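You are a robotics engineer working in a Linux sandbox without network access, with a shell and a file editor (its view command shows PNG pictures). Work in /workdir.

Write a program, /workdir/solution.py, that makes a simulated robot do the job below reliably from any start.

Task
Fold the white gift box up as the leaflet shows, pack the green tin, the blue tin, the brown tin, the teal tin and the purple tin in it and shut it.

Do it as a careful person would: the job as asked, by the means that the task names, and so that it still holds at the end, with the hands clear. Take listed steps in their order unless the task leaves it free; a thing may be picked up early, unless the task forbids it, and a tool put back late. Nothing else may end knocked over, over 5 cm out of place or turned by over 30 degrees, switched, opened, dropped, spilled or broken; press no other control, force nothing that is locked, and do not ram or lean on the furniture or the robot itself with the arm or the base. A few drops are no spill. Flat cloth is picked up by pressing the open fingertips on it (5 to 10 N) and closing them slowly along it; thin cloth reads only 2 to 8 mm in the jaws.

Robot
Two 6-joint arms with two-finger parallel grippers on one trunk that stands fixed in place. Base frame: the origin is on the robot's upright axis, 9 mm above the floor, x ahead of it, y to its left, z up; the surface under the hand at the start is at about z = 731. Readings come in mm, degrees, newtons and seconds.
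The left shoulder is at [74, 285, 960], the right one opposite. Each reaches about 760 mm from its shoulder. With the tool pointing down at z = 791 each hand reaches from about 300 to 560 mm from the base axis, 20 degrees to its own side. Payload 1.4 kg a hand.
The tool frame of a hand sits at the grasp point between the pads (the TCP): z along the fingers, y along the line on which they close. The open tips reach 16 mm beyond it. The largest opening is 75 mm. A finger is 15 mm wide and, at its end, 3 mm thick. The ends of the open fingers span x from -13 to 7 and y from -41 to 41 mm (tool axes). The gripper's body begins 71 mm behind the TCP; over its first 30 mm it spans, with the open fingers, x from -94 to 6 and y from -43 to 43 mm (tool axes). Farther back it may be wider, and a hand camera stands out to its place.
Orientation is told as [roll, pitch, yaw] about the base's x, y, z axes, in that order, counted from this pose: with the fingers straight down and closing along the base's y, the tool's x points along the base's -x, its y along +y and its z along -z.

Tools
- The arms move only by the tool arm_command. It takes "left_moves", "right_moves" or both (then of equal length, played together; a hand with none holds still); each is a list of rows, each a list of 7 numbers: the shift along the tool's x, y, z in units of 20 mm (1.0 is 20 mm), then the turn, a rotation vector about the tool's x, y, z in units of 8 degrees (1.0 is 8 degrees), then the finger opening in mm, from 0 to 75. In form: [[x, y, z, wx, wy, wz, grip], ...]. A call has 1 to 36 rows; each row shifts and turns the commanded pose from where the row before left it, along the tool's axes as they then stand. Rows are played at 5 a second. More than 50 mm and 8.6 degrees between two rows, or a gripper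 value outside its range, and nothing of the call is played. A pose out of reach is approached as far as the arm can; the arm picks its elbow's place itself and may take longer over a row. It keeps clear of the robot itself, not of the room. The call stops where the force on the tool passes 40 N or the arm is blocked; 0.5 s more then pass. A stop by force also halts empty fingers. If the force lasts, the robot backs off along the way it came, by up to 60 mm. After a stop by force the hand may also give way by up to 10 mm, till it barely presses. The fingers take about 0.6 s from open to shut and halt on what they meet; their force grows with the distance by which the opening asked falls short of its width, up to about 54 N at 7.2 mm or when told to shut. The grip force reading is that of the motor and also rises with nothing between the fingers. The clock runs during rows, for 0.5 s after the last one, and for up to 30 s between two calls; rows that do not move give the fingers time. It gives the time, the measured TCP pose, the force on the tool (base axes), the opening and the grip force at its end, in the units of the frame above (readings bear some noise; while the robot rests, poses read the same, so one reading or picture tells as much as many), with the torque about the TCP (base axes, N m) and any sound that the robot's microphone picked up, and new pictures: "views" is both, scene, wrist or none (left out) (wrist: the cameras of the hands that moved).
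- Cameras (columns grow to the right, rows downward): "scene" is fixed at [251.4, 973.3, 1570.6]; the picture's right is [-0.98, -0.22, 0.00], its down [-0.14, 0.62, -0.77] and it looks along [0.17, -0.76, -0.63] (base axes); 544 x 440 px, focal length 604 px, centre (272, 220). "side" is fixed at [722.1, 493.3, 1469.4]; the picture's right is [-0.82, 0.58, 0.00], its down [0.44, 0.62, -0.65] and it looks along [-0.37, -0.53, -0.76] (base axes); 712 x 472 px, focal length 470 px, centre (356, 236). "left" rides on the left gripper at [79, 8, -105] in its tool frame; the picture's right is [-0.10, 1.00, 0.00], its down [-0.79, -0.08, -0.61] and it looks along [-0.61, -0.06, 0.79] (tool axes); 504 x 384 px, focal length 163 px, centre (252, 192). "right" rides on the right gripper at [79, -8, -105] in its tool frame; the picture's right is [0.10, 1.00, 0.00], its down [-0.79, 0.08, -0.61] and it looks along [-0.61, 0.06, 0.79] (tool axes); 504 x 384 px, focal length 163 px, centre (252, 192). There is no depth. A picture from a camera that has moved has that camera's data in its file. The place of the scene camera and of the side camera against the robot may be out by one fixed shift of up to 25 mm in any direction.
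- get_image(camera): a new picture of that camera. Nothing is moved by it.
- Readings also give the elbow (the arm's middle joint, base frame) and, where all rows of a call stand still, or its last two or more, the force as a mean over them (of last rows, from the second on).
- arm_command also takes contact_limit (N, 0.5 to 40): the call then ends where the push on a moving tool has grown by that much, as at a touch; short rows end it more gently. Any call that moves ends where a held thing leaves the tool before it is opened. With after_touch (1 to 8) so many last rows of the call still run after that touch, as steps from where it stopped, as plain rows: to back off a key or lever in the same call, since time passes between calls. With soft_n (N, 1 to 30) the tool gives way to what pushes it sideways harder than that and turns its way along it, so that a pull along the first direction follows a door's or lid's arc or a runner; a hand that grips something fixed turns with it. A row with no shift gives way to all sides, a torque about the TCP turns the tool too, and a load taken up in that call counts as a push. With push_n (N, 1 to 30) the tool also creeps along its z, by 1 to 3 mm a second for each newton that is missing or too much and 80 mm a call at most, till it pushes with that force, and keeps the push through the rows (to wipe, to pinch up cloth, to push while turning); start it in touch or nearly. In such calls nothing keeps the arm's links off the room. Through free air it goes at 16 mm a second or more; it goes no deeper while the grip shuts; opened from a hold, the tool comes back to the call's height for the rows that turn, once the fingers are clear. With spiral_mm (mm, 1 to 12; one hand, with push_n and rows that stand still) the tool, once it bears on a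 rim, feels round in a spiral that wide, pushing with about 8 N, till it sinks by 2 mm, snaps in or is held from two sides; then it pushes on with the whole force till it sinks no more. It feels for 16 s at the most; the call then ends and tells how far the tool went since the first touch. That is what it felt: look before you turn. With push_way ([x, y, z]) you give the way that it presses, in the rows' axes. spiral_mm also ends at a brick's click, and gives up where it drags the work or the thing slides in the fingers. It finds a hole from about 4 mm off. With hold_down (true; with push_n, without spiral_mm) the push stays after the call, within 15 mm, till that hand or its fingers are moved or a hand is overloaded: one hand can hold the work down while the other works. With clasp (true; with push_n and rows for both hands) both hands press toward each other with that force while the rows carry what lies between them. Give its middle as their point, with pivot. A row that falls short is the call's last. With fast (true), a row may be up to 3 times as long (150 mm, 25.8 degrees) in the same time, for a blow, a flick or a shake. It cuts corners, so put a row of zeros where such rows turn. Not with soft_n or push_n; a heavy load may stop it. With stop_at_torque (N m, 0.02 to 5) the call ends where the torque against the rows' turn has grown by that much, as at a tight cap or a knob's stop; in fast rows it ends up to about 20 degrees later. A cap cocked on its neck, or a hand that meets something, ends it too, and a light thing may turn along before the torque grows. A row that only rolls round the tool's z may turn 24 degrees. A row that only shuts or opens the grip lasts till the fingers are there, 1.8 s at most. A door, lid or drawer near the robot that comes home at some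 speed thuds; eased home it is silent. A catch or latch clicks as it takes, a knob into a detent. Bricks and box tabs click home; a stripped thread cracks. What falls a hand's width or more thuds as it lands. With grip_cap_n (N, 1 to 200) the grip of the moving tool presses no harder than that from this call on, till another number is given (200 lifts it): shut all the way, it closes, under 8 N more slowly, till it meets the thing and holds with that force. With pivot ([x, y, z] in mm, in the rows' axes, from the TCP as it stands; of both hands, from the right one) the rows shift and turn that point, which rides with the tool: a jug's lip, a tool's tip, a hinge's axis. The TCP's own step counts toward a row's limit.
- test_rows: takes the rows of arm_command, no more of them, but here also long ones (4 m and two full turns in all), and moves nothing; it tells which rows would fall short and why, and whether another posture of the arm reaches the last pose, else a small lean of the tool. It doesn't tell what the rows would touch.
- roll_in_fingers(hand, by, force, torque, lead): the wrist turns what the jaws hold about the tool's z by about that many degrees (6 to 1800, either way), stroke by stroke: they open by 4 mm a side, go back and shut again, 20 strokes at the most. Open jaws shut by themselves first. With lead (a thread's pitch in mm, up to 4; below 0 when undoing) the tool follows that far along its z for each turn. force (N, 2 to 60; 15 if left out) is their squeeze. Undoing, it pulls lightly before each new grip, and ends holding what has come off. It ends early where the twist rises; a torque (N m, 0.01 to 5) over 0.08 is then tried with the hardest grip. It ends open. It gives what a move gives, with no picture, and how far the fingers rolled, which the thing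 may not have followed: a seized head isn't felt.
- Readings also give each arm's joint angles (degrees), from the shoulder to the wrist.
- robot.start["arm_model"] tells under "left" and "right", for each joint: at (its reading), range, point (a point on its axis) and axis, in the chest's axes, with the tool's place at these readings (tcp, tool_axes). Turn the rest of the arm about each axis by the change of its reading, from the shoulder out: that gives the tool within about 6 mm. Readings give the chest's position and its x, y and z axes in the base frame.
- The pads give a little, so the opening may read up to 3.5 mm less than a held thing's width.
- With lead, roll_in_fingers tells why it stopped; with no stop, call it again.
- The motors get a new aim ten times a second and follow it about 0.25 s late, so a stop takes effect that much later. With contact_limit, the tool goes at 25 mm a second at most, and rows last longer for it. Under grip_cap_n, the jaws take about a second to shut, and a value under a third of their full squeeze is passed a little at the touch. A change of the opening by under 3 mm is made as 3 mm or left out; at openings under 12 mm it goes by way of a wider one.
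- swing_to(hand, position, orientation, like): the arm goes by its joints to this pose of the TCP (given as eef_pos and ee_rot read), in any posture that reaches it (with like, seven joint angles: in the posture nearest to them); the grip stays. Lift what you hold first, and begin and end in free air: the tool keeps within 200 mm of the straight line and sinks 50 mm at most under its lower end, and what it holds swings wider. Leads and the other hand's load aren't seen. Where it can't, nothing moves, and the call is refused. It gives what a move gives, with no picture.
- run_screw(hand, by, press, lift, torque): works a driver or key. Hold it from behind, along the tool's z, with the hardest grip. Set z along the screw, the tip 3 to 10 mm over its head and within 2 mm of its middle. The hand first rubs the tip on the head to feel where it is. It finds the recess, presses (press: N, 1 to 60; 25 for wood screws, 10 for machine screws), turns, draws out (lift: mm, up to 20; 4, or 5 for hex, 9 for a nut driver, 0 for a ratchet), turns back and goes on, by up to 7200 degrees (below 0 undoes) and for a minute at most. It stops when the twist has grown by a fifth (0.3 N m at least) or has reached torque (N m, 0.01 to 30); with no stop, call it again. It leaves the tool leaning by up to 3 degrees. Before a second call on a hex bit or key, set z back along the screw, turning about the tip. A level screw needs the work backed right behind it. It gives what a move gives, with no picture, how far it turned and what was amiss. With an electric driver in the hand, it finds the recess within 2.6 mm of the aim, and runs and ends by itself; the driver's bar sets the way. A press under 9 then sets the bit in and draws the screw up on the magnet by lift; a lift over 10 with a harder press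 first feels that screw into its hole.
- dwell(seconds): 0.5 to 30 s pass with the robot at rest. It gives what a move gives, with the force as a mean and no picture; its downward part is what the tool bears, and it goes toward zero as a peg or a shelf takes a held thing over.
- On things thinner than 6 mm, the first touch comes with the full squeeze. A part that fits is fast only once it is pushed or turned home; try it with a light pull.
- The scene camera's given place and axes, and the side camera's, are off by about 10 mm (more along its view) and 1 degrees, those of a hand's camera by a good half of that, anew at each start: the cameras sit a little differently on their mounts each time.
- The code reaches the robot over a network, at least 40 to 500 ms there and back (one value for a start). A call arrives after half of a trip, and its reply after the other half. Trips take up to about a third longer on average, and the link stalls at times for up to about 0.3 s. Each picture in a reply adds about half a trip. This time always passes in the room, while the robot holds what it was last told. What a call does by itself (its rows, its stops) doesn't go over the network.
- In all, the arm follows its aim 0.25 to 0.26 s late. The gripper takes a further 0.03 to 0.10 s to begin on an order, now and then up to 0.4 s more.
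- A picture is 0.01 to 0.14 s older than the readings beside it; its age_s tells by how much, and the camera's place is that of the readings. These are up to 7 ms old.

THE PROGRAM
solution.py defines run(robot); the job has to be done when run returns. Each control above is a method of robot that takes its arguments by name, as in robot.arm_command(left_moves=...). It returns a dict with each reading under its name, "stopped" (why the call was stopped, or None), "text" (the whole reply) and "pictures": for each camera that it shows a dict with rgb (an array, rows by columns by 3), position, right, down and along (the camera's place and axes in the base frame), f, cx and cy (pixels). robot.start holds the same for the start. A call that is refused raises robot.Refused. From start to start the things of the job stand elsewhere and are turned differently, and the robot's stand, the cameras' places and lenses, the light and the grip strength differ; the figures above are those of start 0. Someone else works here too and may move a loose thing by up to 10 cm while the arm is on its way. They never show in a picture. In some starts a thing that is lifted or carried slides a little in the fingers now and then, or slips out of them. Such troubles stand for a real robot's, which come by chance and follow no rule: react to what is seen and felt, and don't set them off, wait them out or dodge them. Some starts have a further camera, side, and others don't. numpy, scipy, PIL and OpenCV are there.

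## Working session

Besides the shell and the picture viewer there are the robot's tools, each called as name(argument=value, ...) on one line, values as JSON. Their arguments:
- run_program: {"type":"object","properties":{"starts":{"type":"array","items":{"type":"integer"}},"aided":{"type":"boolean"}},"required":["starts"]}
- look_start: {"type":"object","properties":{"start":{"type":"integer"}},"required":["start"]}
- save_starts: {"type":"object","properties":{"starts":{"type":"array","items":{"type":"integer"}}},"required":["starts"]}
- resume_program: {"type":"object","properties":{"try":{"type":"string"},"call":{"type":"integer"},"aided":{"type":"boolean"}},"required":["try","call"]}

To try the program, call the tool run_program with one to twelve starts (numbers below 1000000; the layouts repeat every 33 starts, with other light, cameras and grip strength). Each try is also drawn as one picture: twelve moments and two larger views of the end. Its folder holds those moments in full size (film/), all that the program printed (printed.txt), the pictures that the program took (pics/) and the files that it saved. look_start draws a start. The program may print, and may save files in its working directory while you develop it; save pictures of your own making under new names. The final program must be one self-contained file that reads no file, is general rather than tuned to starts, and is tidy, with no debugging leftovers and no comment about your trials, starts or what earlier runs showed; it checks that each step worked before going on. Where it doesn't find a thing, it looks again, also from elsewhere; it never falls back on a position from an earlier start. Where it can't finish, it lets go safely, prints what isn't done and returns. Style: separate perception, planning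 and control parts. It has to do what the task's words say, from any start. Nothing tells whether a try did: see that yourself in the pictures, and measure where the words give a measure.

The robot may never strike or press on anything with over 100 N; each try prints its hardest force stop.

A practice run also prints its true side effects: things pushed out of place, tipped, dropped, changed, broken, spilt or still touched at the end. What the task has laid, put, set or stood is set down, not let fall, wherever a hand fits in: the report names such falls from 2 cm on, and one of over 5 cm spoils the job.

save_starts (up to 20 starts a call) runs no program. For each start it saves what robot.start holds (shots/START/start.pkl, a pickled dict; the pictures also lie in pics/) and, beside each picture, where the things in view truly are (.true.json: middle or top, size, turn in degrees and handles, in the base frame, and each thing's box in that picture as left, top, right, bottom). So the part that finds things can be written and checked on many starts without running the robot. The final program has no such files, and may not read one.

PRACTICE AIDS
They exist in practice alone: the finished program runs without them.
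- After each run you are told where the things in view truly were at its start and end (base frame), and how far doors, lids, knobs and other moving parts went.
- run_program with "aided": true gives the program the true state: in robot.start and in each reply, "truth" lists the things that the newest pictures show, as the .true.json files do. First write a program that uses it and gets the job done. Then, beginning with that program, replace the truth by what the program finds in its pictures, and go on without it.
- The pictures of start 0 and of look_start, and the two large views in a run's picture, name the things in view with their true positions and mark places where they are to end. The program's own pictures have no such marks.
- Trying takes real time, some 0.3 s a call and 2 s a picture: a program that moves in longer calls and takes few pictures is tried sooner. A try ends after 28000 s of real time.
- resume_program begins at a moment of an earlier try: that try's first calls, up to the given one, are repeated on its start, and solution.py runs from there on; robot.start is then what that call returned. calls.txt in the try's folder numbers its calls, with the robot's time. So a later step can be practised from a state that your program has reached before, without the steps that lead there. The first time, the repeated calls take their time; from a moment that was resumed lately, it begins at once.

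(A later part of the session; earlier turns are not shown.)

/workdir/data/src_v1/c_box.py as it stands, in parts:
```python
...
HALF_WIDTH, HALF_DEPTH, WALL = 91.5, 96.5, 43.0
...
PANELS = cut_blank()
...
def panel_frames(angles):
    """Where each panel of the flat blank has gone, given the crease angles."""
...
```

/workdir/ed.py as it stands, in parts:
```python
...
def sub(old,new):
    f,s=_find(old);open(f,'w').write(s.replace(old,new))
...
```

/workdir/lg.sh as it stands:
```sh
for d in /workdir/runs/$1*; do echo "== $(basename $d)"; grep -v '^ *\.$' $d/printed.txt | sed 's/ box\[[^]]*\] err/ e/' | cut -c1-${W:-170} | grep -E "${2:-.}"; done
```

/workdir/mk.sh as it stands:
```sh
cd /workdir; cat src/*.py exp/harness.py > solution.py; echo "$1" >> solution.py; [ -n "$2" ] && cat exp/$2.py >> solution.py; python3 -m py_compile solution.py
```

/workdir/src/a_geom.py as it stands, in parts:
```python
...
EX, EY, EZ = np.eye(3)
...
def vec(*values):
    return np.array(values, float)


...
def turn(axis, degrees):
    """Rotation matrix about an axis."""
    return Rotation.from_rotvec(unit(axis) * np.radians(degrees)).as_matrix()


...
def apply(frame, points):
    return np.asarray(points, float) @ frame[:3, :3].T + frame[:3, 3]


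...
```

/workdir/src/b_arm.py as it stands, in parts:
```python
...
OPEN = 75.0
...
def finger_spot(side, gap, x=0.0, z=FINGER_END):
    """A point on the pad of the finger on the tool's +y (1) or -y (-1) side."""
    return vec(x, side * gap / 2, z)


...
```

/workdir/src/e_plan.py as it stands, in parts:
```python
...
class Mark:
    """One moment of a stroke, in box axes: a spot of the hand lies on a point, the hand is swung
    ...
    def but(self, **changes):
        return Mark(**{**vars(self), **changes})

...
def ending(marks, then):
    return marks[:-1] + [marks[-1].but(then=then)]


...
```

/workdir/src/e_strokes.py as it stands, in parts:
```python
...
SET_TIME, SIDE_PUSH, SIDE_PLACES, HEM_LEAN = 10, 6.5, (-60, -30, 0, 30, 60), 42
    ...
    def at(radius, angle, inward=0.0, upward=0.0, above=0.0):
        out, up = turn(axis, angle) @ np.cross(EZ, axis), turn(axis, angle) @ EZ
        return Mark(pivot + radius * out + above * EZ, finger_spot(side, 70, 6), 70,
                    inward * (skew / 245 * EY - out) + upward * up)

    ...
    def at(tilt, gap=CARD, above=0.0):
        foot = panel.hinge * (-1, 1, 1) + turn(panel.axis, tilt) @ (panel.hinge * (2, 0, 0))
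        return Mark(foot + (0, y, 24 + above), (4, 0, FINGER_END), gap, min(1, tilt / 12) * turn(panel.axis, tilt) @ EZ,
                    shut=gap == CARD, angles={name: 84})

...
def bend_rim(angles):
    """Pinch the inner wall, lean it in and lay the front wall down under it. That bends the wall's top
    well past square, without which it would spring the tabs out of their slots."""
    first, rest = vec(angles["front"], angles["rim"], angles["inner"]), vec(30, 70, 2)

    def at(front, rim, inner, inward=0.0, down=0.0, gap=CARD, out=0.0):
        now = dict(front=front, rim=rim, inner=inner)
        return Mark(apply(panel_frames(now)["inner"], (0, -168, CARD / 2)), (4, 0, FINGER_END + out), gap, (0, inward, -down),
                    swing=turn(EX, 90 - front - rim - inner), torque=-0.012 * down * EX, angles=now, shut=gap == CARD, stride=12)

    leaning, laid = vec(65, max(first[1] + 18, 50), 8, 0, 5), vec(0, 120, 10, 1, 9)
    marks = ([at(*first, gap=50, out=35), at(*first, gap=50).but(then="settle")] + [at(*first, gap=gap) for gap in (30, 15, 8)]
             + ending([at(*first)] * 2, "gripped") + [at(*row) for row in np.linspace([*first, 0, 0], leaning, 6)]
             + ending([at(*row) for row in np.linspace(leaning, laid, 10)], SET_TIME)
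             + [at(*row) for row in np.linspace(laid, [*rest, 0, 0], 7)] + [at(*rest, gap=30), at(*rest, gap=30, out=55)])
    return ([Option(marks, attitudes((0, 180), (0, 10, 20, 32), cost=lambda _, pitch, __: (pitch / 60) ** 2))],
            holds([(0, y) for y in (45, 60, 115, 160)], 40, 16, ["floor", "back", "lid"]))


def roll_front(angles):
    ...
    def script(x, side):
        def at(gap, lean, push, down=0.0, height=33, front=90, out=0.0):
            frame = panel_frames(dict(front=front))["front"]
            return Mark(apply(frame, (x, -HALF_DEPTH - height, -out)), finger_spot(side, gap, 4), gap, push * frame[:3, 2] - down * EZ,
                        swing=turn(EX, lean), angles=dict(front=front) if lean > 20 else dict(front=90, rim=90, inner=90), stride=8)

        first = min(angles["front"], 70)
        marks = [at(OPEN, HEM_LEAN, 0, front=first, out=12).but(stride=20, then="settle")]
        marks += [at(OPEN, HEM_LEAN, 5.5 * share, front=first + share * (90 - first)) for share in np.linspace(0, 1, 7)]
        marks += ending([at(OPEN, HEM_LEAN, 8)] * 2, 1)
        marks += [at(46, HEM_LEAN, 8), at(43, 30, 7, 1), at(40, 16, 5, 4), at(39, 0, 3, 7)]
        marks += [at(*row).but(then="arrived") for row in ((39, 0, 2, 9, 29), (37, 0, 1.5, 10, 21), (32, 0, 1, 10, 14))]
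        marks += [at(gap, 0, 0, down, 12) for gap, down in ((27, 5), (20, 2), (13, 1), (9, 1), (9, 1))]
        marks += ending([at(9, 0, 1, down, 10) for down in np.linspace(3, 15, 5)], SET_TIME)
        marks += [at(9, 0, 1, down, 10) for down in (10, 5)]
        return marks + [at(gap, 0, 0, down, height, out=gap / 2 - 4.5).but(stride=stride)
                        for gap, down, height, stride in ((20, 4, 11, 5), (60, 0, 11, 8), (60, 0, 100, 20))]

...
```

```bash
cd /workdir && cat ed.py && cat > /tmp/e1.py <<'EOF'
exec(open('/workdir/ed.py').read())
sub('''            frame = panel_frames(dict(front=front))["front"]
            return Mark(apply(frame, (x, -HALF_DEPTH - height, -out)), finger_spot(side, gap, 4), gap, push * frame[:3, 2] - down * EZ,
''','''            top, pad = apply(panel_frames(dict(front=front))["front"], PANELS["rim"].hinge + x * EX), turn(EX, -max(front, 90 - HEM_LEAN))
            return Mark(top + (WALL - height) * pad[:, 1] - out * EY, finger_spot(side, gap, 4), gap, push * pad[:, 2] - down * EZ,
''')
sub('''        marks = [at(OPEN, HEM_LEAN, 0, front=first, out=12).but(stride=20, then="settle")]
''','''        marks = [at(OPEN, HEM_LEAN, 0, front=first, out=35).but(stride=20, then="settle")]
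''')
sub('''angles["inner"]), vec(30, 70, 2)''','''angles["inner"]), vec(33, 70, 2)''')
sub('''    leaning, laid = vec(65, max(first[1] + 18, 50), 8, 0, 5), vec(0, 120, 10, 1, 9)
''','''    leaning, laid, raised = vec(65, max(first[1] + 18, 50), 8, 0, 5), vec(0, 120, 10, 1, 9), vec(55, 72, 2, 2, -2)
''')
sub('''             + [at(*row) for row in np.linspace(laid, [*rest, 0, 0], 7)] + [at(*rest, gap=30), at(*rest, gap=30, out=55)])''',
'''             + [at(*row) for row in np.linspace(laid, raised, 8)] + [at(*rest), at(*rest, gap=30), at(*rest, gap=30, out=55)])''')
EOF
python3 /tmp/e1.py; cat src/c_box.py; ./mk.sh "RESUME=[('081_start%d'%k,9) for k in (1,2,4,14,17)]+[('093_start1',10)];UNTIL=12;CHECKS=3;FINE=3;FS='roll|press'"
```

```text
import glob,re
def _find(old):
    fs=[f for f in glob.glob('/workdir/src/*.py') if old in open(f).read()]
    assert len(fs)==1 and open(fs[0]).read().count(old)==1,(old,fs)
    return fs[0],open(fs[0]).read()
def sub(old,new):
    f,s=_find(old);open(f,'w').write(s.replace(old,new))
def redef(head,new):
    """replace the def/class that begins with head (incl. indentation) by new"""
    f,s=_find('\n'+head);a=s.index('\n'+head)+1;ind=len(head)-len(head.lstrip())
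    m=re.compile(r'\n\n+ {0,%d}\S'%ind).search(s,a);b=m.start() if m else len(s.rstrip('\n'))
    open(f,'w').write(s[:a]+new.strip('\n')+s[b:] if new else s[:a].rstrip('\n')+s[b:])

# ---------------------------------------------------------------------------
# Box model.  Box axes: origin on the bench under the middle of the floor,
# y from the front wall toward the lid, z up.
# ---------------------------------------------------------------------------

CARD = 3.0
HALF_WIDTH, HALF_DEPTH, WALL = 91.5, 96.5, 43.0
EAR_HINGE, LID_HINGE, FLAP_HINGE, WING_HINGE = 93.3, 139.5, 322.7, 87.7


class Panel:
    """A stiff piece of the blank. Its outline runs anticlockwise as it lies flat;
    the last edge (last corner to first) is the crease that joins it to its parent."""

    def __init__(self, parent, outline, free_edges):
        self.parent = parent
        self.outline = np.array([(x, y, CARD / 2) for x, y in outline])
        self.free_edges = free_edges
        self.hinge = (self.outline[0] + self.outline[-1]) / 2
        self.axis = unit(self.outline[0] - self.outline[-1])

    def mirrored(self, parent):
        last = len(self.outline) - 2
        return Panel(parent, [(-x, y) for x, y, _ in self.outline[::-1]], [last - i for i in self.free_edges])


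def both_halves(half):
    return half + [(-x, y) for x, y in half[::-1]]


def cut_blank():
    side = Panel("floor", [(91.5, -93.3), (135, -93.3), (135, 93.3), (91.5, 93.3)], [1])
    front_ear = Panel("side+", [(95.2, -93.3), (95.2, -149.3), (123, -149.3), (133.4, -129.5), (133.4, -93.3)], [0, 1, 2, 3])
    back_ear = Panel("side+", [(133.4, 93.3), (133.4, 124), (123.3, 144), (95.2, 144), (95.2, 93.3)], [0, 1, 2, 3])
    wing = Panel("lid", [(87.7, 145), (102, 152.5), (113, 165), (123.3, 184), (123.3, 304), (87.7, 319)], [0, 1, 2, 3, 4])
    return {
        "floor": Panel(None, both_halves([(91.5, -96.5), (91.5, 96.5)]), []),
        "side+": side, "side-": side.mirrored("floor"),
        "front ear+": front_ear, "front ear-": front_ear.mirrored("side-"),
        "back ear+": back_ear, "back ear-": back_ear.mirrored("side-"),
        "front": Panel("floor", both_halves([(-93.3, -96.5), (-93.3, -139.5)]), [0, 2]),
        "rim": Panel("front", both_halves([(-89.5, -139.5), (-89.5, -146.3)]), [0, 2]),
        "inner": Panel("rim", both_halves([(-89.5, -146.3), (-87.3, -187), (-68, -187), (-66, -190.3), (-35, -190.3),
                                           (-33, -187)]), [0, 1, 3, 5, 7, 9, 10]),
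        "back": Panel("floor", both_halves([(91.5, 96.5), (91.5, 139.5)]), [0, 2]),
        "lid": Panel("back", both_halves([(87.7, 139.5), (87.7, 322.7)]), []),
        "wing+": wing, "wing-": wing.mirrored("lid"),
        "flap": Panel("lid", both_halves([(83, 322.7), (71, 358)]), [0, 1, 2]),
    }


PANELS = cut_blank()
CREASES = [name for name in PANELS if name != "floor"]
SLOTS = [(-69, -32, -92.2, -87.8), (32, 69, -92.2, -87.8)]


def panel_frames(angles):
    """Where each panel of the flat blank has gone, given the crease angles."""
    frames = {"floor": np.eye(4)}
    for name in CREASES:
        panel = PANELS[name]
        frames[name] = frames[panel.parent] @ about(panel.hinge, panel.axis, angles.get(name, 0.0))
    return frames
```

```bash
cd /workdir && cat src/g_job.py src/f_ctl.py
```

```text
class Job:
    """Makes the strokes one after another and checks what each has done."""

    ATTEMPTS, ZEALS = 4, (1, 1.15, 1, 0.85, 1.3, 1.1, 1)

    def __init__(self, robot):
        self.rig, self.cameras = Rig(robot), list(robot.start["pictures"])
        self.eyes = [vec(*picture["position"]) for name, picture in robot.start["pictures"].items() if name not in HANDS]
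        self.estimator = self.rig.estimator
        self.scene, self.steps = Scene(self.estimator), folding_steps()
        self.engaged, self.tried, self.setbacks, self.doing = [], [], {}, "looking for the box"

    def run(self):
        self.survey()
        for step in self.steps[:-1]:
            self.fold(step)
        self.pack()
        self.fold(self.steps[-1])

    # Looking

    def planner(self):
        return Planner(self.scene)

    def look(self, cameras):
        views = [self.rig.view(camera) for camera in cameras]
        for view in views:
            self.scene.follow_box(view)
        return views

    def survey(self):
        for facing in (0, 35, -35):
            if facing:
                self.rig.play({hand: [Aim(tool_at(apply(self.rig.tool(hand), TIPS), attitude(facing, 15), TIPS), OPEN)]
                               for hand in HANDS[:1]})
            views = [self.rig.view(camera) for camera in self.cameras]
            if self.scene.find_blank(views):
                break
        else:
            raise Trouble("the box is nowhere to be seen")
        self.scene.survey(views)
        for along in ((190, -200), (40, -340)):
            for hand, offset in zip(HANDS, along):
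                self.look_over(hand, apply(self.estimator.box(), offset * EY))
            self.scene.survey([self.rig.view(hand) for hand in HANDS])
        self.rest(*HANDS)
        self.scene.survey([self.rig.view(camera) for camera in self.cameras])

    def look_over(self, hand, point):
        """Bring a hand's camera to where it sees across the bench past a point."""
        across, planner = self.scene.bench.frame[:3, 0], self.planner()
        spots = [point + (x, y, height) for height, x, y in product((210, 290), (-30, 30, -90), (0, -70, 70, -140))]
        self.go_to(planner.best(lookouts(planner, point + 190 * across, spots), [hand], self.others()))

    def check(self, step):
        """Read off the pictures which angles a step has left."""
        views = [self.rig.view(camera) for camera in self.cameras]
        self.scene.read_angles(views, step.scans)
        self.scene.follow_tins(views)

    # Moving

    def others(self):
        planner = self.planner()
        return {other_hand(hand): planner.spheres(hand, self.rig.commanded[hand], self.rig.tool(hand)) for hand in HANDS}

    def go_to(self, choice):
        hand, aim = choice.hand, choice.hover.aim(choice.attitude).placed(self.estimator.box())
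        now = self.rig.aim[hand]
        if steps_between(now.tool, aim.tool, 20, 6) > 1:
            way = self.planner().way(hand, now.tool, aim.tool, max(aim.gap, now.gap), self.others()[hand])
            self.rig.play({hand: [Aim(tool, aim.gap) for tool in way[2::3]] + [aim]})

    def rest(self, *hands):
        for hand in hands:
            self.go_to(resting_place(self.planner(), hand, self.eyes, self.others()))

    def approach(self, choice):
        """Go to where a stroke begins and make sure that the box is still where it was planned for."""
        before = self.estimator.box()
        self.go_to(choice)
        view = self.look([choice.hand])[0]
        if steps_between(before, self.estimator.box(), 25, 8) > 1:
            raise Trouble("the box has moved")
        return view

    def follow(self, choice, helper=None, partner=None, holding=False):
        """Lead a hand through its marks. A helper braces against its push; a partner moves along with it."""
        rig, paths = self.rig, {}
        movers, braced = [choice] + [partner] * bool(partner), helper and rig.aim[helper.hand]
        self.engaged += movers
        self.tried = [(mover.hand, mover.tools[0]) for mover in movers]
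        for marks in zip(*[[mover.hover] + mover.marks for mover in movers]):
            for mover, mark in zip(movers, marks):
                paths.setdefault(mover.hand, []).append(mark.aim(mover.attitude).placed(self.estimator.box()))
            mark, aim = marks[0], paths[choice.hand][-1]
            if helper:
                box, force = self.estimator.box(), mark.support * braced.force - (1 - mark.support / 2) * aim.force * (1, 1, 0)
                paths.setdefault(helper.hand, []).append(
                    Aim(box @ mark.carry @ inverse(box) @ braced.tool, braced.gap, force, shut=braced.shut))
            if mark.then:
                rig.play(paths, holding)
                paths = {}
            if mark.then == "settle":
                rig.settle(choice.hand)
            elif mark.then == "feel":
                for mover, mark in zip(movers, marks):
                    self.feel(mover, mark)
            elif mark.then == "arrived":
                print("     miss", rig.miss(choice.hand) @ self.estimator.box()[:3, :3])  # DEV
                if rig.miss(choice.hand) @ unit(aim.force) > 12:
                    raise Trouble("something is in the way")
            elif mark.then == "borne":
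                print("     miss", rig.miss(choice.hand) @ self.estimator.box()[:3, :3])  # DEV
                if np.abs(rig.miss(choice.hand) @ self.estimator.box()[:3, 1:3]).max() > 6:
                    raise Trouble("the fingertips don't rest where they should")
            elif mark.then == "alone":
                self.let_go(helper)
                helper = None
            elif mark.then == "gripped":
                if rig.gap(choice.hand) < aim.opening() + 0.8:
                    raise Trouble("there is nothing between the fingers")
            elif mark.then:
                rig.wait(mark.then)
        if paths:
            rig.play(paths)

    def feel(self, choice, mark):
        """Correct the height by fingertips that bear on the bench, going lower if they don't yet."""
        for _ in range(2):
            if self.estimator.feel(choice.hand, self.rig.joints(choice.hand), mark.spot, mark.point[2]) > -3:
                return
            self.rig.play({choice.hand: [mark.aim(choice.attitude).placed(self.estimator.box())]})

    def unload(self, hand):
        """Take the load off a hand where it is."""
        aim = self.rig.aim[hand]
        if aim.force.any():
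            idle = Aim(self.rig.tool(hand), aim.gap, shut=aim.shut)
            self.rig.play({hand: [aim.toward(idle, share) for share in (0.4, 0.8, 1)]})

    def let_go(self, choice):
        hand, rig = choice.hand, self.rig
        self.unload(hand)
        aim, tool = rig.aim[hand], rig.tool(hand)
        gap = min(OPEN, rig.gap(hand) + 16) if rig.gap(hand) > aim.opening() + 0.8 or 0 < aim.gap < 15 else aim.gap
        away = self.estimator.box()[:3, :3] @ choice.away if choice.away else -70 * tool[:3, 2]
        self.engaged = [other for other in self.engaged if other is not choice]
        rig.play({hand: [Aim(tool, aim.gap, shut=aim.shut), Aim(tool, gap, stride=8), Aim(pose(None, away) @ tool, gap, stride=15)]})

    def clear_hands(self, *first):
        engaged = self.engaged[::-1]
        for choice in engaged:
            self.unload(choice.hand)
        for choice in engaged:
            self.let_go(choice)
        self.rest(*dict.fromkeys([*first, *(choice.hand for choice in engaged), *HANDS]))

    def perform(self, choice, **how):
        self.follow(choice, **how)
        self.engaged = [other for other in self.engaged if other is how.get("helper")]

    # Folding

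    def fold(self, step):
        """Try a step till it holds, each time in another way and with another push."""
        for zeal in (*self.ZEALS, None):
            if self.done(step):
                return
            for earlier in step.needs:
                self.fold(earlier)
            self.doing, self.scene.setbacks = step.label, self.setbacks.setdefault(step, [])
            if zeal is None:
                raise Trouble("the fold doesn't hold")
            try:
                self.make_room(step)
                self.make_strokes(step, zeal)
            except Trouble as trouble:
                print(f"{step.label}: {trouble}")
            self.estimator.expect_shift(4, 2)
            self.clear_hands()
            self.check(step)
            if not self.done(step):
                self.setbacks[step] += self.tried

    def done(self, step):
        return step.done(self.estimator.angles(), self.rig.clicks)

    def make_strokes(self, step, zeal):
        choice, helper, _ = plan_step(self.planner(), step)
        if hasattr(choice, "y"):
            choice.marks = choice.script(helper.y - choice.y)
        choice.marks = [mark.but(force=mark.force * (zeal, zeal, 1)) for mark in choice.marks]
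        if helper:
            self.approach(helper)
            self.follow(helper)
            self.expect(helper.bends, 6)
        self.approach(choice)
        self.perform(choice, helper=helper)
        self.expect(step.leaves, 6)
        self.unload(other_hand(choice.hand))
        self.rest(choice.hand)

    def expect(self, angles, spread):
        for name, angle in angles.items():
            self.estimator.expect_angle(name, angle, spread)

    def has_room(self, steps):
        """Whether the first of these steps can be made here, and with it those that work on the same part."""
        together = {raise_front: 3, bend_rim: 2, loosen_lid: 2}.get(steps[0].strokes, 1)
        angles = accumulate([step.leaves for step in steps], lambda bent, more: {**bent, **more}, initial=self.estimator.angles())
        return all(step_cost(Planner(self.scene, angles=bent), step) < FAIR for step, bent in zip(steps[:together], angles))

    def make_room(self, step):
        """Where a step is hard to make, move the box, and first the tins that are in its way."""
        alike = [later for later in self.steps[self.steps.index(step):] if later.suits == step.suits]
        if self.has_room(alike):
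            return
        goal, colours, swept = better_place(self.scene, alike)
        for colour in colours:
            self.move_tin(colour, lambda: tin_parking(self.scene, colour, swept, self.scene.loose[colour]))
        for moves in range(4):
            near = steps_between(self.estimator.box(), goal, 9, 3)
            if near == 1 or moves and near < 4 and self.has_room(alike):
                return
            choice, partner, _ = box_move(self.planner(), goal)
            for mover in filter(None, (choice, partner)):
                self.approach(mover)
            self.perform(choice, partner=partner)
            self.estimator.expect_shift(10, 4, goal)
            self.clear_hands(choice.hand)
            self.look(self.cameras)

    # Packing

    def move_tin(self, colour, plan):
        """Make a planned stroke on a tin once the hand's camera has seen it where the plan has it,
        and see where the stroke has left it."""
        scene = self.scene
        for _ in range(self.ATTEMPTS):
            choice, expected = plan(), scene.loose[colour]
            self.rest(other_hand(choice.hand))
            if not scene.sight_tin([self.approach(choice)], colour, expected + square_grid(5, 130)):
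                break
            if colour in scene.packed:
                return
            if np.linalg.norm(scene.loose[colour] - expected) < 15:
                choice.marks = choice.script(apply(inverse(self.estimator.box()), scene.loose[colour]))
                self.perform(choice, holding=True)
                goal = apply(self.estimator.box(), choice.goal)
                scene.note_tin(colour, goal)
                scene.sight_tin(self.look([choice.hand]), colour, goal + square_grid(5, 130))
                return
        raise Trouble(f"the {colour} tin isn't where it was")

    def search_tin(self, colour):
        """Look for a tin afresh, from where the hands wait and then from other places."""
        self.scene.note_tin(colour, None)
        self.scene.follow_tins(self.look(self.cameras))
        for hand, along in (("right", -200), ("right", 0), ("right", -340), ("left", 0), ("left", 190)):
            if colour in {**self.scene.loose, **self.scene.packed}:
                return
            with suppress(Trouble):
                self.rest(other_hand(hand))
                self.look_over(hand, apply(self.estimator.box(), (-40, along, 0)))
                self.scene.follow_tins(self.look(self.cameras))

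    def pack(self):
        scene, failures = self.scene, dict.fromkeys(TIN_HUES, 0)
        for _ in range(len(TIN_HUES) * self.ATTEMPTS):
            if len(scene.packed) == len(TIN_HUES):
                return self.clear_hands()
            front = apply(self.estimator.box(), (-40, -150, 0))
            colour = min((name for name in TIN_HUES if name not in scene.packed),
                         key=lambda name: 150 * failures[name] + np.linalg.norm(scene.loose.get(name, front) - front))
            self.doing, scene.setbacks = f"packing the {colour} tin", self.setbacks.setdefault(colour, [])
            try:
                if colour not in scene.loose:
                    raise Trouble("it is nowhere to be seen")
                self.move_tin(colour, partial(tin_packing, scene, colour))
            except Trouble as trouble:
                print(f"{self.doing}: {trouble}")
                failures[colour] += 1
                scene.setbacks += self.tried
                self.clear_hands()
                self.search_tin(colour)
        raise Trouble("it can't be got into the box")


def run(robot):
    job = Job(robot)
    try:
        job.run()
    except (Trouble, robot.Refused) as trouble:
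        print(f"Not done from {job.doing} on: {trouble}")

# ---------------------------------------------------------------------------
# Control
# ---------------------------------------------------------------------------

class Rig:
    """Turns aims into rows, making up for the arms' errors, friction and softness."""

    def __init__(self, robot):
        self.robot, self.reply, self.clicks = robot, robot.start, 0
        self.arms = {name: ArmModel(name, robot.start) for name in HANDS}
        self.estimator = Estimator(self.arms)
        self.commanded = {name: tool_reading(self.reply, name) for name in HANDS}
        self.lag = {name: np.zeros(6) for name in HANDS}
        self.trim = {name: np.zeros(6) for name in HANDS}
        self.aim = {name: Aim(self.tool(name), self.gap(name)) for name in HANDS}
        self.wanted = {name: self.joints(name) for name in HANDS}

    def load(self, name):
        """Torques (N m) that bear on the joints, from how far they trail their commands."""
        read, commanded = self.arms[name].solve(np.array([tool_reading(self.reply, name), self.commanded[name]]))[0]
        return ArmModel.STIFFNESS * (read - commanded)

    def joints(self, name):
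        return self.arms[name].solve(tool_reading(self.reply, name))[0] + ArmModel.FLEX * self.load(name)

    def tool(self, name):
        return self.estimator.tool(name, self.joints(name))

    def gap(self, name):
        return self.reply[name + "_finger_gap"]

    def force(self, name):
        """The force on the fingertips that best explains the load on the joints."""
        arm, weights = self.arms[name], 1 / (ArmModel.FRICTION * ArmModel.STIFFNESS)
        rates = arm.levers(self.joints(name))[0]
        return np.linalg.lstsq(rates * weights[:, None], self.load(name) * weights, rcond=None)[0]

    def view(self, camera):
        pictures = self.reply.get("pictures") or {}
        if camera not in pictures:
            pictures = self.robot.get_image(camera=camera)["pictures"]
        return View(camera, pictures[camera], {name: self.joints(name) for name in HANDS},
                    {name: self.gap(name) for name in HANDS})

    def _command_for(self, name, aim):
        arm, joints = self.arms[name], self.estimator.readings_for(name, aim.tool)
        travel = joints - self.wanted[name]
        self.wanted[name] = joints
        self.lag[name] = np.clip(self.lag[name] + travel / 0.3, -1, 1)
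        self.trim[name] *= np.exp(-np.abs(travel).max() / 10)
        return arm.chain(joints + arm.FRICTION * self.lag[name] + self.trim[name]
                         + arm.give(joints, aim.force, aim.torque))[0]

    def _send(self, orders):
        """Play orders, each a commanded pose and an opening for each moving hand. Gives those that a stop left over."""
        moves, poses, before = {}, dict(self.commanded), {name: self.joints(name) for name in orders[0]}
        for order in orders:
            for name, (there, gap) in order.items():
                here, poses[name] = poses[name], there
                row = [*apply(inverse(here), there[:3, 3]) / 20, *rotation_between(here, there) / 8, gap]
                moves.setdefault(name + "_moves", []).append([float(value) for value in row])
        verdict = self.robot.test_rows(**moves)["text"]
        if "would fall short" in verdict:
            raise self._broken_off(verdict)
        self.commanded = poses
        self._take(self.robot.arm_command(**moves))
        for name, joints in before.items():
            self.estimator.arm_moved(name, np.abs(self.joints(name) - joints).max())
        if not self.reply["stopped"]:
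            return []
        idle = {name: (poses[name], self.aim[name].opening()) for name in HANDS}
        row = re.search(r"row (\d+)", self.reply["stopped"])
        return [{**idle, **order} for order in orders[min(int(row[1]) if row else 36, len(orders)) - 1:]]

    def _take(self, reply):
        """After any stop, the next rows of both hands count from where they are."""
        self.reply = reply
        self.clicks += reply["text"].count("click")
        if reply["stopped"]:
            self.commanded = {name: tool_reading(reply, name) for name in HANDS}

    def _broken_off(self, reason):
        """Take the hands' present state as their aims."""
        self.aim = {name: Aim(self.tool(name), self.gap(name), self.force(name), shut=self.gap(name) < CARD)
                    for name in HANDS}
        self.trim = {name: np.zeros(6) for name in HANDS}
        return Trouble(reason)

    @staticmethod
    def _eased(poses, order, millimetres):
        """Orders that lead from these poses to an order in small enough steps."""
        count = max(steps_between(poses[name], goal, millimetres, 8.4) for name, (goal, _) in order.items())
        return [{name: (blend(poses[name], goal, k / count), gap) for name, (goal, gap) in order.items()}
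                for k in range(1, count + 1)]

    def play(self, paths, holding=False):
        """Lead each hand through its aims. Card that slides between the fingers is reported
        as a lost load, which only counts when `holding`."""
        orders, poses = [], dict(self.commanded)
        for leg in range(max(map(len, paths.values()))):
            ends = {name: path[min(leg, len(path) - 1)] for name, path in paths.items()}
            count = max(max(steps_between(self.aim[name].tool, end.tool, end.stride, 7.5),
                            int(np.ceil(abs(end.gap - self.aim[name].gap) / end.stride))) for name, end in ends.items())
            for k in range(1, count + 1):
                aims = {name: self.aim[name].toward(end, k / count) for name, end in ends.items()}
                order = {name: (self._command_for(name, aim), aim.opening()) for name, aim in aims.items()}
                orders += self._eased(poses, order, 48)
                poses.update({name: goal for name, (goal, _) in order.items()})
            self.aim.update(ends)
        stops = 0
        while orders:
            rest, orders = self._send(orders[:36]), orders[36:]
            if rest:
                stops += 1
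                if holding or stops > 6 or "held thing" not in self.reply["stopped"]:
                    raise self._broken_off(self.reply["stopped"])
                orders = self._eased(self.commanded, rest[0], 20) + [{**rest[0], **order} for order in rest[1:] + orders]

    def wait(self, seconds):
        self._take(self.robot.dwell(seconds=seconds))
        if self.reply["stopped"]:
            raise self._broken_off(self.reply["stopped"])

    def miss(self, name):
        return apply(self.aim[name].tool, (0, 0, FINGER_END)) - apply(self.tool(name), (0, 0, FINGER_END))

    def settle(self, name, tolerance=1.5, tries=3):
        """Take out what friction has left between a free hand and its aim."""
        for _ in range(tries):
            if np.linalg.norm(self.miss(name)) < tolerance:
                return
            self.trim[name] += 0.7 * np.clip(self.wanted[name] - self.joints(name), -2, 2)
            self.play({name: [self.aim[name]]})
```

resume_program(try="093_start1", call=336, aided=true)

```text
start 1: the program ran to its end; ended at 919 s after 165 calls; force stops 0; side effects: none; picture: runs/094_start1/film.png
truly, at the start (base frame, mm): white gift box middle [359.0, 98.0, 733.0], turned -25.0 degrees; tin middle [361.0, -276.0, 744.0], turned -158.0 degrees; white gift box inside top [360.0, 100.0, 734.0], turned -25.0 degrees; tin middle [504.0, -196.0, 744.0], turned -7.0 degrees; tin middle [434.0, -183.0, 744.0], turned 6.0 degrees; tin middle [253.0, -122.0, 744.0], turned -104.0 degrees; tin middle [656.0, -226.0, 744.0], turned -135.0 degrees; white gift box front wall middle [309.0, -8.0, 733.0], turned to -0.0 degrees (shut 90.0, open 0.0); white gift box left front ear middle [206.0, 38.0, 733.0], turned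 to -0.0 degrees (shut 90.0, open 0.0); white gift box wall top middle [298.0, -31.0, 733.0], turned to 0.0 degrees (shut 90.0, open 0.0); white gift box inner wall middle [287.0, -53.0, 733.0], turned to 0.0 degrees (shut 90.0, open 0.0); white gift box left side middle [257.0, 147.0, 733.0], turned to 0.0 degrees (shut 90.0, open 0.0); white gift box right front ear middle [410.0, -59.0, 733.0], turned to 0.0 degrees (shut 90.0, open 0.0); white gift box right side middle [462.0, 50.0, 733.0], turned to 0.0 degrees (shut 90.0, open 0.0); white gift box back wall middle [410.0, 205.0, 733.0], turned to 0.0 degrees (shut 90.0, open 0.0); white gift box left back ear middle [308.0, 253.0, 733.0], turned to 0.0 degrees (shut 90.0, open 0.0)
truly, at the end (base frame, mm): white gift box middle [389.0, 85.0, 733.0], turned 3.0 degrees; tin middle [361.0, -276.0, 744.0], turned -158.0 degrees; white gift box inside top [389.0, 86.0, 734.0], turned 3.0 degrees; tin middle [504.0, -196.0, 744.0], turned -7.0 degrees; tin middle [434.0, -183.0, 744.0], turned 6.0 degrees; tin middle [253.0, -122.0, 744.0], turned -104.0 degrees; tin middle [656.0, -226.0, 744.0], turned -135.0 degrees; white gift box lid flap middle [374.0, 424.0, 733.0], turned to 0.1 degrees (shut 90.0, open 0.0); driftwood stick middle [271.0, -465.0, 740.0], turned -96.0 degrees; driftwood stick middle [391.0, -461.0, 740.0], turned -91.0 degrees; driftwood stick middle [330.0, -483.0, 740.0], turned -95.0 degrees; new spool middle [396.0, 525.0, 751.0], turned 177.0 degrees; white gift box lid middle [379.0, 316.0, 734.0], turned to -1.7 degrees (shut 90.0, open 0.0); white gift box left lid wing middle [275.0, 314.0, 734.0], turned to 1.3 degrees (shut 90.0, open 0.0); drag knob middle [296.0, 530.0,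 741.0], turned -93.0 degrees; driftwood stick middle [449.0, -499.0, 740.0], turned -99.0 degrees
truly, parts that move: white gift box front wall turns from 90 (shut) to 0 (open) degrees: -0 at the start, -0 to 91.3 on the way, 52.5 at the end; white gift box left front ear turns from 90 (shut) to 0 (open) degrees: -0 at the start, -0 to 108.7 on the way, 82.5 at the end; white gift box wall top turns from 90 (shut) to 0 (open) degrees: 0 at the start, -0.1 to 121.6 on the way, 72.4 at the end; white gift box inner wall turns from 90 (shut) to 0 (open) degrees: 0 at the start, 0 to 48.3 on the way, 25.4 at the end; white gift box left side turns from 90 (shut) to 0 (open) degrees: 0 at the start, 0 to 90.1 on the way, 81.8 at the end; white gift box right front ear turns from 90 (shut) to 0 (open) degrees: 0 at the start, 0 to 117.2 on the way, 81.1 at the end; white gift box right side turns from 90 (shut) to 0 (open) degrees: 0 at the start, 0 to 91.8 on the way, 75.5 at the end; white gift box back wall turns from 90 (shut) to 0 (open) degrees: 0 at the start, 0 to 3 on the way, 1.5 at the end
                                                                                                                                                                                                                                                                                                                                                                                                                                                                                                                                                                                                                                                                                                                                                                                                                                                                                                                                                                                                                                                                                                                                                                                                                                                                                                                                   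                                                                                                                                                                                                                                                                                                                                                                                                                                                                                                                                                                                                                                                                                                                                                                                                                                                                                                                                                                                                                                                                                                                                                                                                                                                               .
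```

```bash
cd /workdir && ./lg.sh 094 | head -130
```

```text
== 094_start1
10 bending the wall's top in #336
    l[0 160](40,-0,0) #339  -1.1
    r[0 -127](0,32,-15) #346 
  check #373 e[-9 5 -1 2] front=24/24 rim=71/72 inner=1/1
11 rolling the front wall over #373
    l[-94 60](-90,15,1) #376 
       393 [-167 49] [-112 99] F[0 2 -2] front=24 front ear-=82 rim=72 side-=89 front ear+=81 side+=75 back ear-=83 back ear+=83
       395 [-165 9] [-110 59] F[0 1 -1]
       397 [-166 9] [-110 59] F[0 2 -1]
       399 [-164 9] [-109 59] F[-0 1 -1]
       401 [-164 10] [-109 60] F[-0 1 -1]
       403 [-142 13] [-87 63] F[-0 1 -2]
       405 [-130 14] [-75 64] F[-0 2 -1] front=26
       407 [-122 25] [-66 75] F[-0 3 -0] front=46 front ear-=86
       409 [-104 36] [-49 86] F[-1 5 -0] front=80 front ear-=89 rim=67 front ear+=97
       411 [-96 36] [-41 87] F[-1 9 -1] front=91 front ear-=92 rim=63 front ear+=110
       414 [-93 37] [-53 73] F[-1 7 1]
       416 [-93 36] [-56 59] F[-1 7 -2] rim=68 front ear+=112 side+=78
       418 [-92 34] [-52 43] F[-1 3 -5] rim=90 inner=4 front ear+=117 side+=91
       420 [-92 40] [-51 42] F[-0 2 -14] inner=6
     miss [ -8.1  -5.6 -10.9]
       422 [-90 40] [-51 42] F[0 2 -19]
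     miss [ -8.   -7.7 -18.6]
    r[-20 -164](-0,-0,0) #391 
rolling the front wall over: something is in the way
  check #438 e[-9 6 -1 1] side+=76/76 side-=82/82 front ear+=79/81 front ear-=83/82 front=52/52 rim=71/72 inner=1/1
    l[95 60](-90,30,-1) #441 
       452 [-155 58] [-99 108] F[2 2 -2] front=51 front ear-=82 rim=72 inner=1 side-=82 front ear+=86 side+=89 lid=-2
       454 [-154 25] [-98 75] F[1 2 -2]
       456 [-153 25] [-97 75] F[1 1 -2]
       458 [-153 25] [-97 75] F[1 1 -2]
       460 [-153 24] [-97 74] F[1 2 -2]
       462 [-132 28] [-76 78] F[2 3 -3]
       464 [-115 30] [-60 81] F[2 3 -3] front=59
       466 [-100 35] [-45 86] F[1 5 -1] front=86 front ear-=98 rim=68 front ear+=89
       468 [-99 35] [-43 86] F[3 13 -5] front=91 front ear-=105 rim=66 front ear+=92
       470 [-99 35] [-43 86] F[3 13 -5]
       473 [-96 35] [-56 71] F[1 10 -1] front ear+=101
       475 [-96 35] [-59 57] F[2 9 -4] front ear-=106 rim=69 front ear+=104
       477 [-94 36] [-57 49] F[2 7 -7] front ear-=109 rim=80 inner=3
       479 [-93 38] [-54 43] F[2 3 -7] rim=84 inner=12
       481 [-92 38] [-53 39] F[2 2 -11] inner=19
     miss [ 4.9 -4.8 -8.3]
       483 [-90 35] [-52 36] F[4 2 -15] front ear-=106 rim=80 inner=30 front ear+=101
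     miss [  4.9  -6.6 -13. ]
       485 [-92 32] [-58 33] F[5 2 -17] front ear-=103 rim=75 inner=44 front ear+=99
     miss [  3.8  -5.3 -17. ]
    r[50 -152](-0,32,0) #450 
rolling the front wall over: something is in the way
  check #501 e[-10 6 -1 1] side+=76/76 side-=81/82 front ear+=79/81 front ear-=83/82 front=52/52 rim=69/72 inner=30/25
END 246s cpu 20s calls 501 views 18 every row is in reach
```

```bash
cd /workdir && awk '/^def roll_front/,/^def press_rim/' src_bak_089/e_strokes.py; ./lg.sh 091 | head -90; cat src/e_plan.py | head -90
```

```text
def roll_front(angles):
    """Roll the wall's top and the inner wall over the ears, clasp the two walls and draw the tabs down into their slots.
    The wall is kept short of upright till its top holds the ears down, or it would push them under the inner wall."""
    first = vec(angles["front"], angles["rim"], angles["inner"])

    def script(at):
        def clasp(height, gap, down=0.0):
            return at(90, 90, 90, (1, -down), gap, 0).but(point=vec(at(0, 0, 0).point[0], gap - HALF_DEPTH, height), stride=5)

        bent = np.maximum(first, (72, 74, 5))
        marks = [at(*first, gap=30, shift=(-14, 5)).but(then="settle")]
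        marks += [at(*first + share * (bent - first), share * vec(1, -2.5), 30 + 28 * share) for share in np.linspace(0, 1, 5)]
        marks += [at(77, 84, 8, (0, -5), 60), at(80, 92, 10, (0, -7), 60, 20).but(then=1)]
        marks += [at(90, rim, inner, (push, -down), gap, lean) for rim, inner, push, down, gap, lean in
                  ((88, 10, 3, 7, 52, 14), (85, 8, 6, 6, 44, 12), (72, 4, 7, 2, 42, 20), (64, 3, 7, 0, 42, 27), (64, 3, 7, 0, 42, 27),
                   (76, 6, 7, 3, 43, 20), (88, 12, 5, 7, 45, 12), (88, 25, 3, 8, 46, 6), (88, 40, 2.5, 9, 44, 0), (88, 55, 2.5, 9, 41, 0))]
        marks += [clasp(14, gap, down) for gap, down in ((37, 7), (33, 5), (28, 3), (23, 2), (18, 1), (13, 1), (9, 1), (9, 1))]
        marks += ending([clasp(12, 9, down) for down in np.linspace(3, 18, 6)], SET_TIME)
        marks += [clasp(12, 9, down) for down in (12, 8, 5)] + [clasp(12, 9, down).but(gap=gap) for gap, down in ((20, 4), (60, 0))]
        return marks + [clasp(100, 9).but(gap=60, stride=20)]

    return hem_options(script)


def press_rim(_):
== 091_start1
9 loosening the front wall #292
    l[0 60](40,-0,0) #295  0.0
    r[0 -201](-0,15,6) #302  -0.7
  check #329 e[-10 7 -1 1] front=0/1
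    l[0 60](40,-0,0) #332  -0.2
    r[0 -201](-0,30,6) #339  -0.5
  check #364 e[-10 6 -1 1] front=1/1
    l[0 60](40,-0,0) #367  -0.1
    r[0 -201](-0,-0,6) #374  0.6
  check #395 e[-10 6 -1 1] front=14/-0 rim=0/31
10 raising the front wall #395
    l[-94 60](-90,15,1) #398 
    r[-20 -205](0,10,25) #407  -0.0
  check #434 e[-11 6 -1 1] front=2/-0 rim=39/40 inner=-4/1
    l[0 60](40,-0,0) #437  0.1
    r[0 -201](-0,-0,6) #444  0.5
  check #465 e[-11 7 -1 1] front=22/21
    l[96 60](-90,30,-1) #468 
    r[50 -185](-0,-0,25) #481  -0.8
  check #508 e[-11 6 -1 2] front=21/20 rim=36/40 inner=2/0
END 383s cpu 31s calls 508 views 36 every row is in reach


# ---------------------------------------------------------------------------
# Planning
# ---------------------------------------------------------------------------

class Trouble(Exception):
    """A step can't be carried out."""


class OutOfReach(Trouble):
    """There is no room or reach for a step as things stand."""


class Aim:
    """Where a tool truly is to be, its opening, and the force (N) and torque (N m) that its fingertips exert."""

    def __init__(self, tool, gap, force=(0, 0, 0), torque=(0, 0, 0), shut=False, stride=30):
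        self.tool, self.gap, self.force, self.torque = tool, gap, vec(*force), vec(*torque)
        self.shut, self.stride = shut, stride

    def opening(self):
        return 0.0 if self.shut else np.clip(self.gap, 0, OPEN)

    def toward(self, other, share):
        return Aim(blend(self.tool, other.tool, share), self.gap + share * (other.gap - self.gap),
                   self.force + share * (other.force - self.force), self.torque + share * (other.torque - self.torque),
                   other.shut, other.stride)

    def placed(self, frame):
        return Aim(frame @ self.tool, self.gap, frame[:3, :3] @ self.force, frame[:3, :3] @ self.torque,
                   self.shut, self.stride)


class Mark:
    """One moment of a stroke, in box axes: a spot of the hand lies on a point, the hand is swung
    from the attitude that the planner picks for the stroke, and some creases have new angles.
    `carry` is how far the box has been moved by then, `stride` the longest step on the way there,
    and `then` what follows: so many seconds of rest, "settle", "feel" or "gripped"."""

    SHUT_TIPS = np.array([(x, side * y, z) for side in (1, -1)
                          for x, y, z in ((5.7, 2, FINGER_END), (-8, 2, FINGER_END), (6.5, 4.5, 0), (-20, 4.5, 0))])

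    def __init__(self, point, spot, gap, force=(0, 0, 0), **more):
        self.point, self.spot, self.gap, self.force = vec(*point), vec(*spot), gap, vec(*force)
        self.swing, self.carry, self.torque, self.angles = np.eye(3), np.eye(4), np.zeros(3), {}
        self.shut, self.against, self.stride, self.then, self.support = False, None, 30, None, 1.0
        vars(self).update(more)

    def but(self, **changes):
        return Mark(**{**vars(self), **changes})

    def tools(self, attitudes):
        tools = np.zeros(attitudes.shape[:-2] + (4, 4))
        tools[..., :3, :3] = self.swing @ attitudes
        tools[..., :3, 3] = self.point - tools[..., :3, :3] @ self.spot
        tools[..., 3, 3] = 1
        if self.against is not None:
            bulge = (self.against @ tools[..., :3, :3] @ (self.SHUT_TIPS - self.spot).T).max(-1)
            tools[..., :3, 3] -= bulge[..., None] * self.against
        return self.carry @ tools

    def aim(self, attitude):
        return Aim(self.tools(attitude), self.gap, self.force, self.torque, self.shut, self.stride)


def ending(marks, then):
    return marks[:-1] + [marks[-1].but(then=then)]


class Option:
    """One way to make a stroke: its marks, the attitudes to choose from (with what each costs),
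    and the panels that the fingers may come close to. It begins at least at the height `hover`,
    and its key marks are the ones checked for room."""

    def __init__(self, marks, attitudes, touching=tuple(PANELS), cost=0.0, hover=75, **details):
        self.hover = marks[0].but(point=np.maximum(marks[0].point, (-1e4, -1e4, hover)), stride=30, then=None)
        self.marks, self.touching, self.details = marks, touching, {"away": None, "bends": {}, **details}
        self.attitudes, self.costs = attitudes[0], attitudes[1] + cost
        marks = [self.hover] + marks
        traits = np.array([np.r_[apply(mark.carry, mark.point) - mark.spot, 4 * mark.force, mark.gap / 2,
                                 130 * (mark.carry[:3, :3] @ mark.swing).ravel()] for mark in marks])
        self.keys = [marks[index] for index in corners_of(traits, 14)]


def corners_of(line, tolerance):
    """Indices of the points that a polyline needs to keep its shape."""
    if len(line) < 3:
        return list(range(len(line)))
    chord, offsets = line[-1] - line[0], line - line[0]
```

```bash
cd /workdir && cat > /tmp/e1.py <<'EOF'
exec(open('/workdir/ed.py').read())
sub('''        marks += ending([at(OPEN, HEM_LEAN, 8)] * 2, 1)
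        marks += [at(46, HEM_LEAN, 8), at(43, 30, 7, 1), at(40, 16, 5, 4), at(39, 0, 3, 7)]
        marks += [at(*row).but(then="arrived") for row in ((39, 0, 2, 9, 29), (37, 0, 1.5, 10, 21), (32, 0, 1, 10, 14))]
        marks += [at(gap, 0, 0, down, 12) for gap, down in ((27, 5), (20, 2), (13, 1), (9, 1), (9, 1))]
''','''        marks += ending([at(OPEN, HEM_LEAN, 7)] * 2, 1)
        marks += [at(54, HEM_LEAN, 7), at(54, 40, 6, 3, 29), at(54, 40, 4, 6, 21), at(54, 40, 2, 8, 12).but(then=1)]
        marks += [at(gap, lean, 2, 9, 11).but(stride=4) for gap, lean in ((49, 33), (43, 26), (35, 19))]
        marks += [at(27, 12, 1, 7, 11).but(stride=4, then="arrived")]
        marks += [at(gap, lean, 0, down, 11) for gap, lean, down in ((20, 6, 3), (13, 2, 1), (9, 0, 1), (9, 0, 1))]
''')
sub('''if lean > 20 else dict(front=90, rim=90, inner=90), stride=8)''','''if lean > 30 else dict(front=90, rim=90, inner=90), stride=8)''')
EOF
python3 /tmp/e1.py; ./mk.sh "RESUME=[('081_start%d'%k,9) for k in (1,2,4,14,17)]+[('094_start1',11)];UNTIL=12;CHECKS=2;FINE=3;FS='roll|press'"; grep -n "def folding_steps" -A48 src/e_tsteps.py
```

```text
26:def folding_steps():
27-    tray, lid, wings, last = (400, 70, 8), (400, 130, 5), (400, 20, 42), (400, 30, 0)
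28-    ears = ("front ear+", "front ear-", "back ear+", "back ear-")
29-    hem, standing = dict(front=90, inner=98, rim=82), lid_scan(range(0, 71, 7), (0, 45))
30-    locked = {**hem, **dict.fromkeys((*OPPOSITE, *ears[:2]), 90)}
31-    fronts = [[hem] + [dict(front=front, rim=min(bend, 70), inner=max(bend - 70, 0))
32-                       for front, bend in product(range(0, 81, 5), range(0, 141, 10))]] + [scan(name, 56, 92) for name in OPPOSITE]
33-    steps = []
34-
35-    def add(*details):
36-        steps.append(Step(*details))
37-        return steps[-1]
38-
39-    def add_side(name, least, loosening):
40-        return add(f"raising {name}", partial(raise_side, name), {name: 80}, [least], [scan(name, 0, 100)], tray, loosening)
41-
42-    first = add("loosening side+", partial(loosen_side, "side+"), {"side+": 12, "side-": 1}, [6],
43-                [scan("side+", 0, 40), scan("side-", 0, 60)], tray)
44-    second = add("loosening side-", partial(loosen_side, "side-"), {"side-": 12, "side+": 74}, [6],
45-                 [scan("side-", 0, 40), scan("side+", 0, 90)], tray, add_side("side+", 70, first))
46-    add_side("side+", 78, first)
47-    add_side("side-", 77, second)
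48-    for name in ears:
49-        add(f"folding {name}", partial(fold_ear, name), {name: 82}, [65], [scan(name, -12, 120, 3)], tray)
50-    raising = add("raising the front wall", raise_front, dict(front=55, rim=32, inner=2), [18, 15], fronts, tray)
51-    bending = add("bending the wall's top in", bend_rim, dict(rim=70, front=30, inner=2), [56], fronts, tray, raising)
52-    rolling = add("rolling the front wall over", roll_front, locked, [82, 82], fronts, tray, bending)
53-    add("pressing the tabs home", press_rim, locked, [82, 82], fronts, tray, rolling).clicks = 2
54-    loosening = add("loosening the lid", loosen_lid, {"lid": 10}, [4], [scan("lid", 0, 30, 1)], lid)
55-    raising = add("raising the back wall", raise_back, {"back": 42, "lid": 20}, [22], [standing], lid, loosening)
56-    for name in ("wing+", "wing-"):
57-        add(f"folding {name}", partial(fold_wing, name), {name: 93, "back": 40, "lid": 16}, [87],
58-            [standing, scan(name, -12, 130, 3)], wings, raising)
59-    add("folding the flap", fold_flap, {"flap": 80, "back": 38, "lid": 14}, [68], [standing, scan("flap", -12, 125, 3)], last)
60-    add("shutting the lid", shut_lid, {"back": 88, "lid": 92}, [82, 85],
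61-        [lid_scan(range(18, 91, 8), (10, 94))], last, *steps[-3:])
62-    return steps
63-
64-
65-def plan_step(planner, step):
66-    """The strokes of the working hand and of the helping one, if any, and their cost."""
67-    lid = apply(planner.box, np.vstack([PANELS["wing-"].outline, PANELS["flap"].outline]))
68-    if planner.angles["back"] < 20 and lid[:, 0].min() < Planner.TRUNK[0][1][0] + 10:
69-        raise OutOfReach("the lid lies under the robot's chest")
70-    options, *helping = step.strokes(planner.angles)
71-    return planner.best_pair(options, *helping) if helping else planner.best_alone(options)
72-
73-
74-def step_cost(planner, step):
```

resume_program(try="094_start1", call=373, aided=true)

```text
start 1: the program ran to its end; ended at 939 s after 143 calls; force stops 0; side effects: none; picture: runs/095_start1/film.png
truly, at the start (base frame, mm): white gift box middle [359.0, 98.0, 733.0], turned -25.0 degrees; tin middle [361.0, -276.0, 744.0], turned -158.0 degrees; white gift box inside top [360.0, 100.0, 734.0], turned -25.0 degrees; tin middle [504.0, -196.0, 744.0], turned -7.0 degrees; tin middle [434.0, -183.0, 744.0], turned 6.0 degrees; tin middle [253.0, -122.0, 744.0], turned -104.0 degrees; tin middle [656.0, -226.0, 744.0], turned -135.0 degrees; white gift box front wall middle [309.0, -8.0, 733.0], turned to -0.0 degrees (shut 90.0, open 0.0); white gift box left front ear middle [206.0, 38.0, 733.0], turned to -0.0 degrees (shut 90.0, open 0.0); white gift box wall top middle [298.0, -31.0, 733.0], turned to 0.0 degrees (shut 90.0, open 0.0); white gift box inner wall middle [287.0, -53.0, 733.0], turned to 0.0 degrees (shut 90.0, open 0.0); white gift box left side middle [257.0, 147.0, 733.0], turned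 to 0.0 degrees (shut 90.0, open 0.0); white gift box right front ear middle [410.0, -59.0, 733.0], turned to 0.0 degrees (shut 90.0, open 0.0); white gift box right side middle [462.0, 50.0, 733.0], turned to 0.0 degrees (shut 90.0, open 0.0); white gift box back wall middle [410.0, 205.0, 733.0], turned to 0.0 degrees (shut 90.0, open 0.0); white gift box left back ear middle [308.0, 253.0, 733.0], turned to 0.0 degrees (shut 90.0, open 0.0)
truly, at the end (base frame, mm): white gift box middle [393.0, 80.0, 733.0], turned 3.0 degrees; tin middle [361.0, -276.0, 744.0], turned -158.0 degrees; white gift box inside top [393.0, 81.0, 734.0], turned 3.0 degrees; tin middle [504.0, -196.0, 744.0], turned -7.0 degrees; tin middle [434.0, -183.0, 744.0], turned 6.0 degrees; tin middle [253.0, -122.0, 744.0], turned -104.0 degrees; tin middle [656.0, -226.0, 744.0], turned -135.0 degrees; white gift box lid flap middle [377.0, 419.0, 733.0], turned to 0.1 degrees (shut 90.0, open 0.0); driftwood stick middle [391.0, -461.0, 740.0], turned -91.0 degrees; driftwood stick middle [271.0, -465.0, 740.0], turned -96.0 degrees; driftwood stick middle [330.0, -483.0, 740.0], turned -95.0 degrees; new spool middle [396.0, 525.0, 751.0], turned 177.0 degrees; white gift box lid middle [382.0, 311.0, 733.0], turned to -1.8 degrees (shut 90.0, open 0.0); white gift box left lid wing middle [278.0, 309.0, 734.0], turned to 1.3 degrees (shut 90.0, open 0.0); drag knob middle [296.0, 530.0, 741.0], turned -93.0 degrees; driftwood stick middle [449.0, -499.0, 740.0], turned -99.0 degrees
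truly, parts that move: white gift box front wall turns from 90 (shut) to 0 (open) degrees: -0 at the start, -0 to 90.7 on the way, 89.4 at the end; white gift box left front ear turns from 90 (shut) to 0 (open) degrees: -0 at the start, -0 to 98.6 on the way, 89.5 at the end; white gift box wall top turns from 90 (shut) to 0 (open) degrees: 0 at the start, 0 to 121.6 on the way, 80.6 at the end; white gift box inner wall turns from 90 (shut) to 0 (open) degrees: 0 at the start, 0 to 108.8 on the way, 98.3 at the end; white gift box left side turns from 90 (shut) to 0 (open) degrees: 0 at the start, 0 to 89.5 on the way, 88.5 at the end; white gift box right front ear turns from 90 (shut) to 0 (open) degrees: 0 at the start, 0 to 112.1 on the way, 89.5 at the end; white gift box right side turns from 90 (shut) to 0 (open) degrees: 0 at the start, 0 to 92.3 on the way, 88.7 at the end; white gift box back wall turns from 90 (shut) to 0 (open) degrees: 0 at the start, 0 to 2.1 on the way, 1.6 at the end
                                                                                                                                                                                                                                                                                                                                                                                                                                                                                                                                                                                                                                                                                                                                                                                                                                                                                                                                                                                                                                                                                                                                                                                                                                                                                                                                                                                                                                       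                                                                                                                                                                                                                                                                                                                                                                                                                                                                                                                                                                                                                                                                                                                                                                                                                                                                                                                                                                                                                                                                                                                                                           .
```

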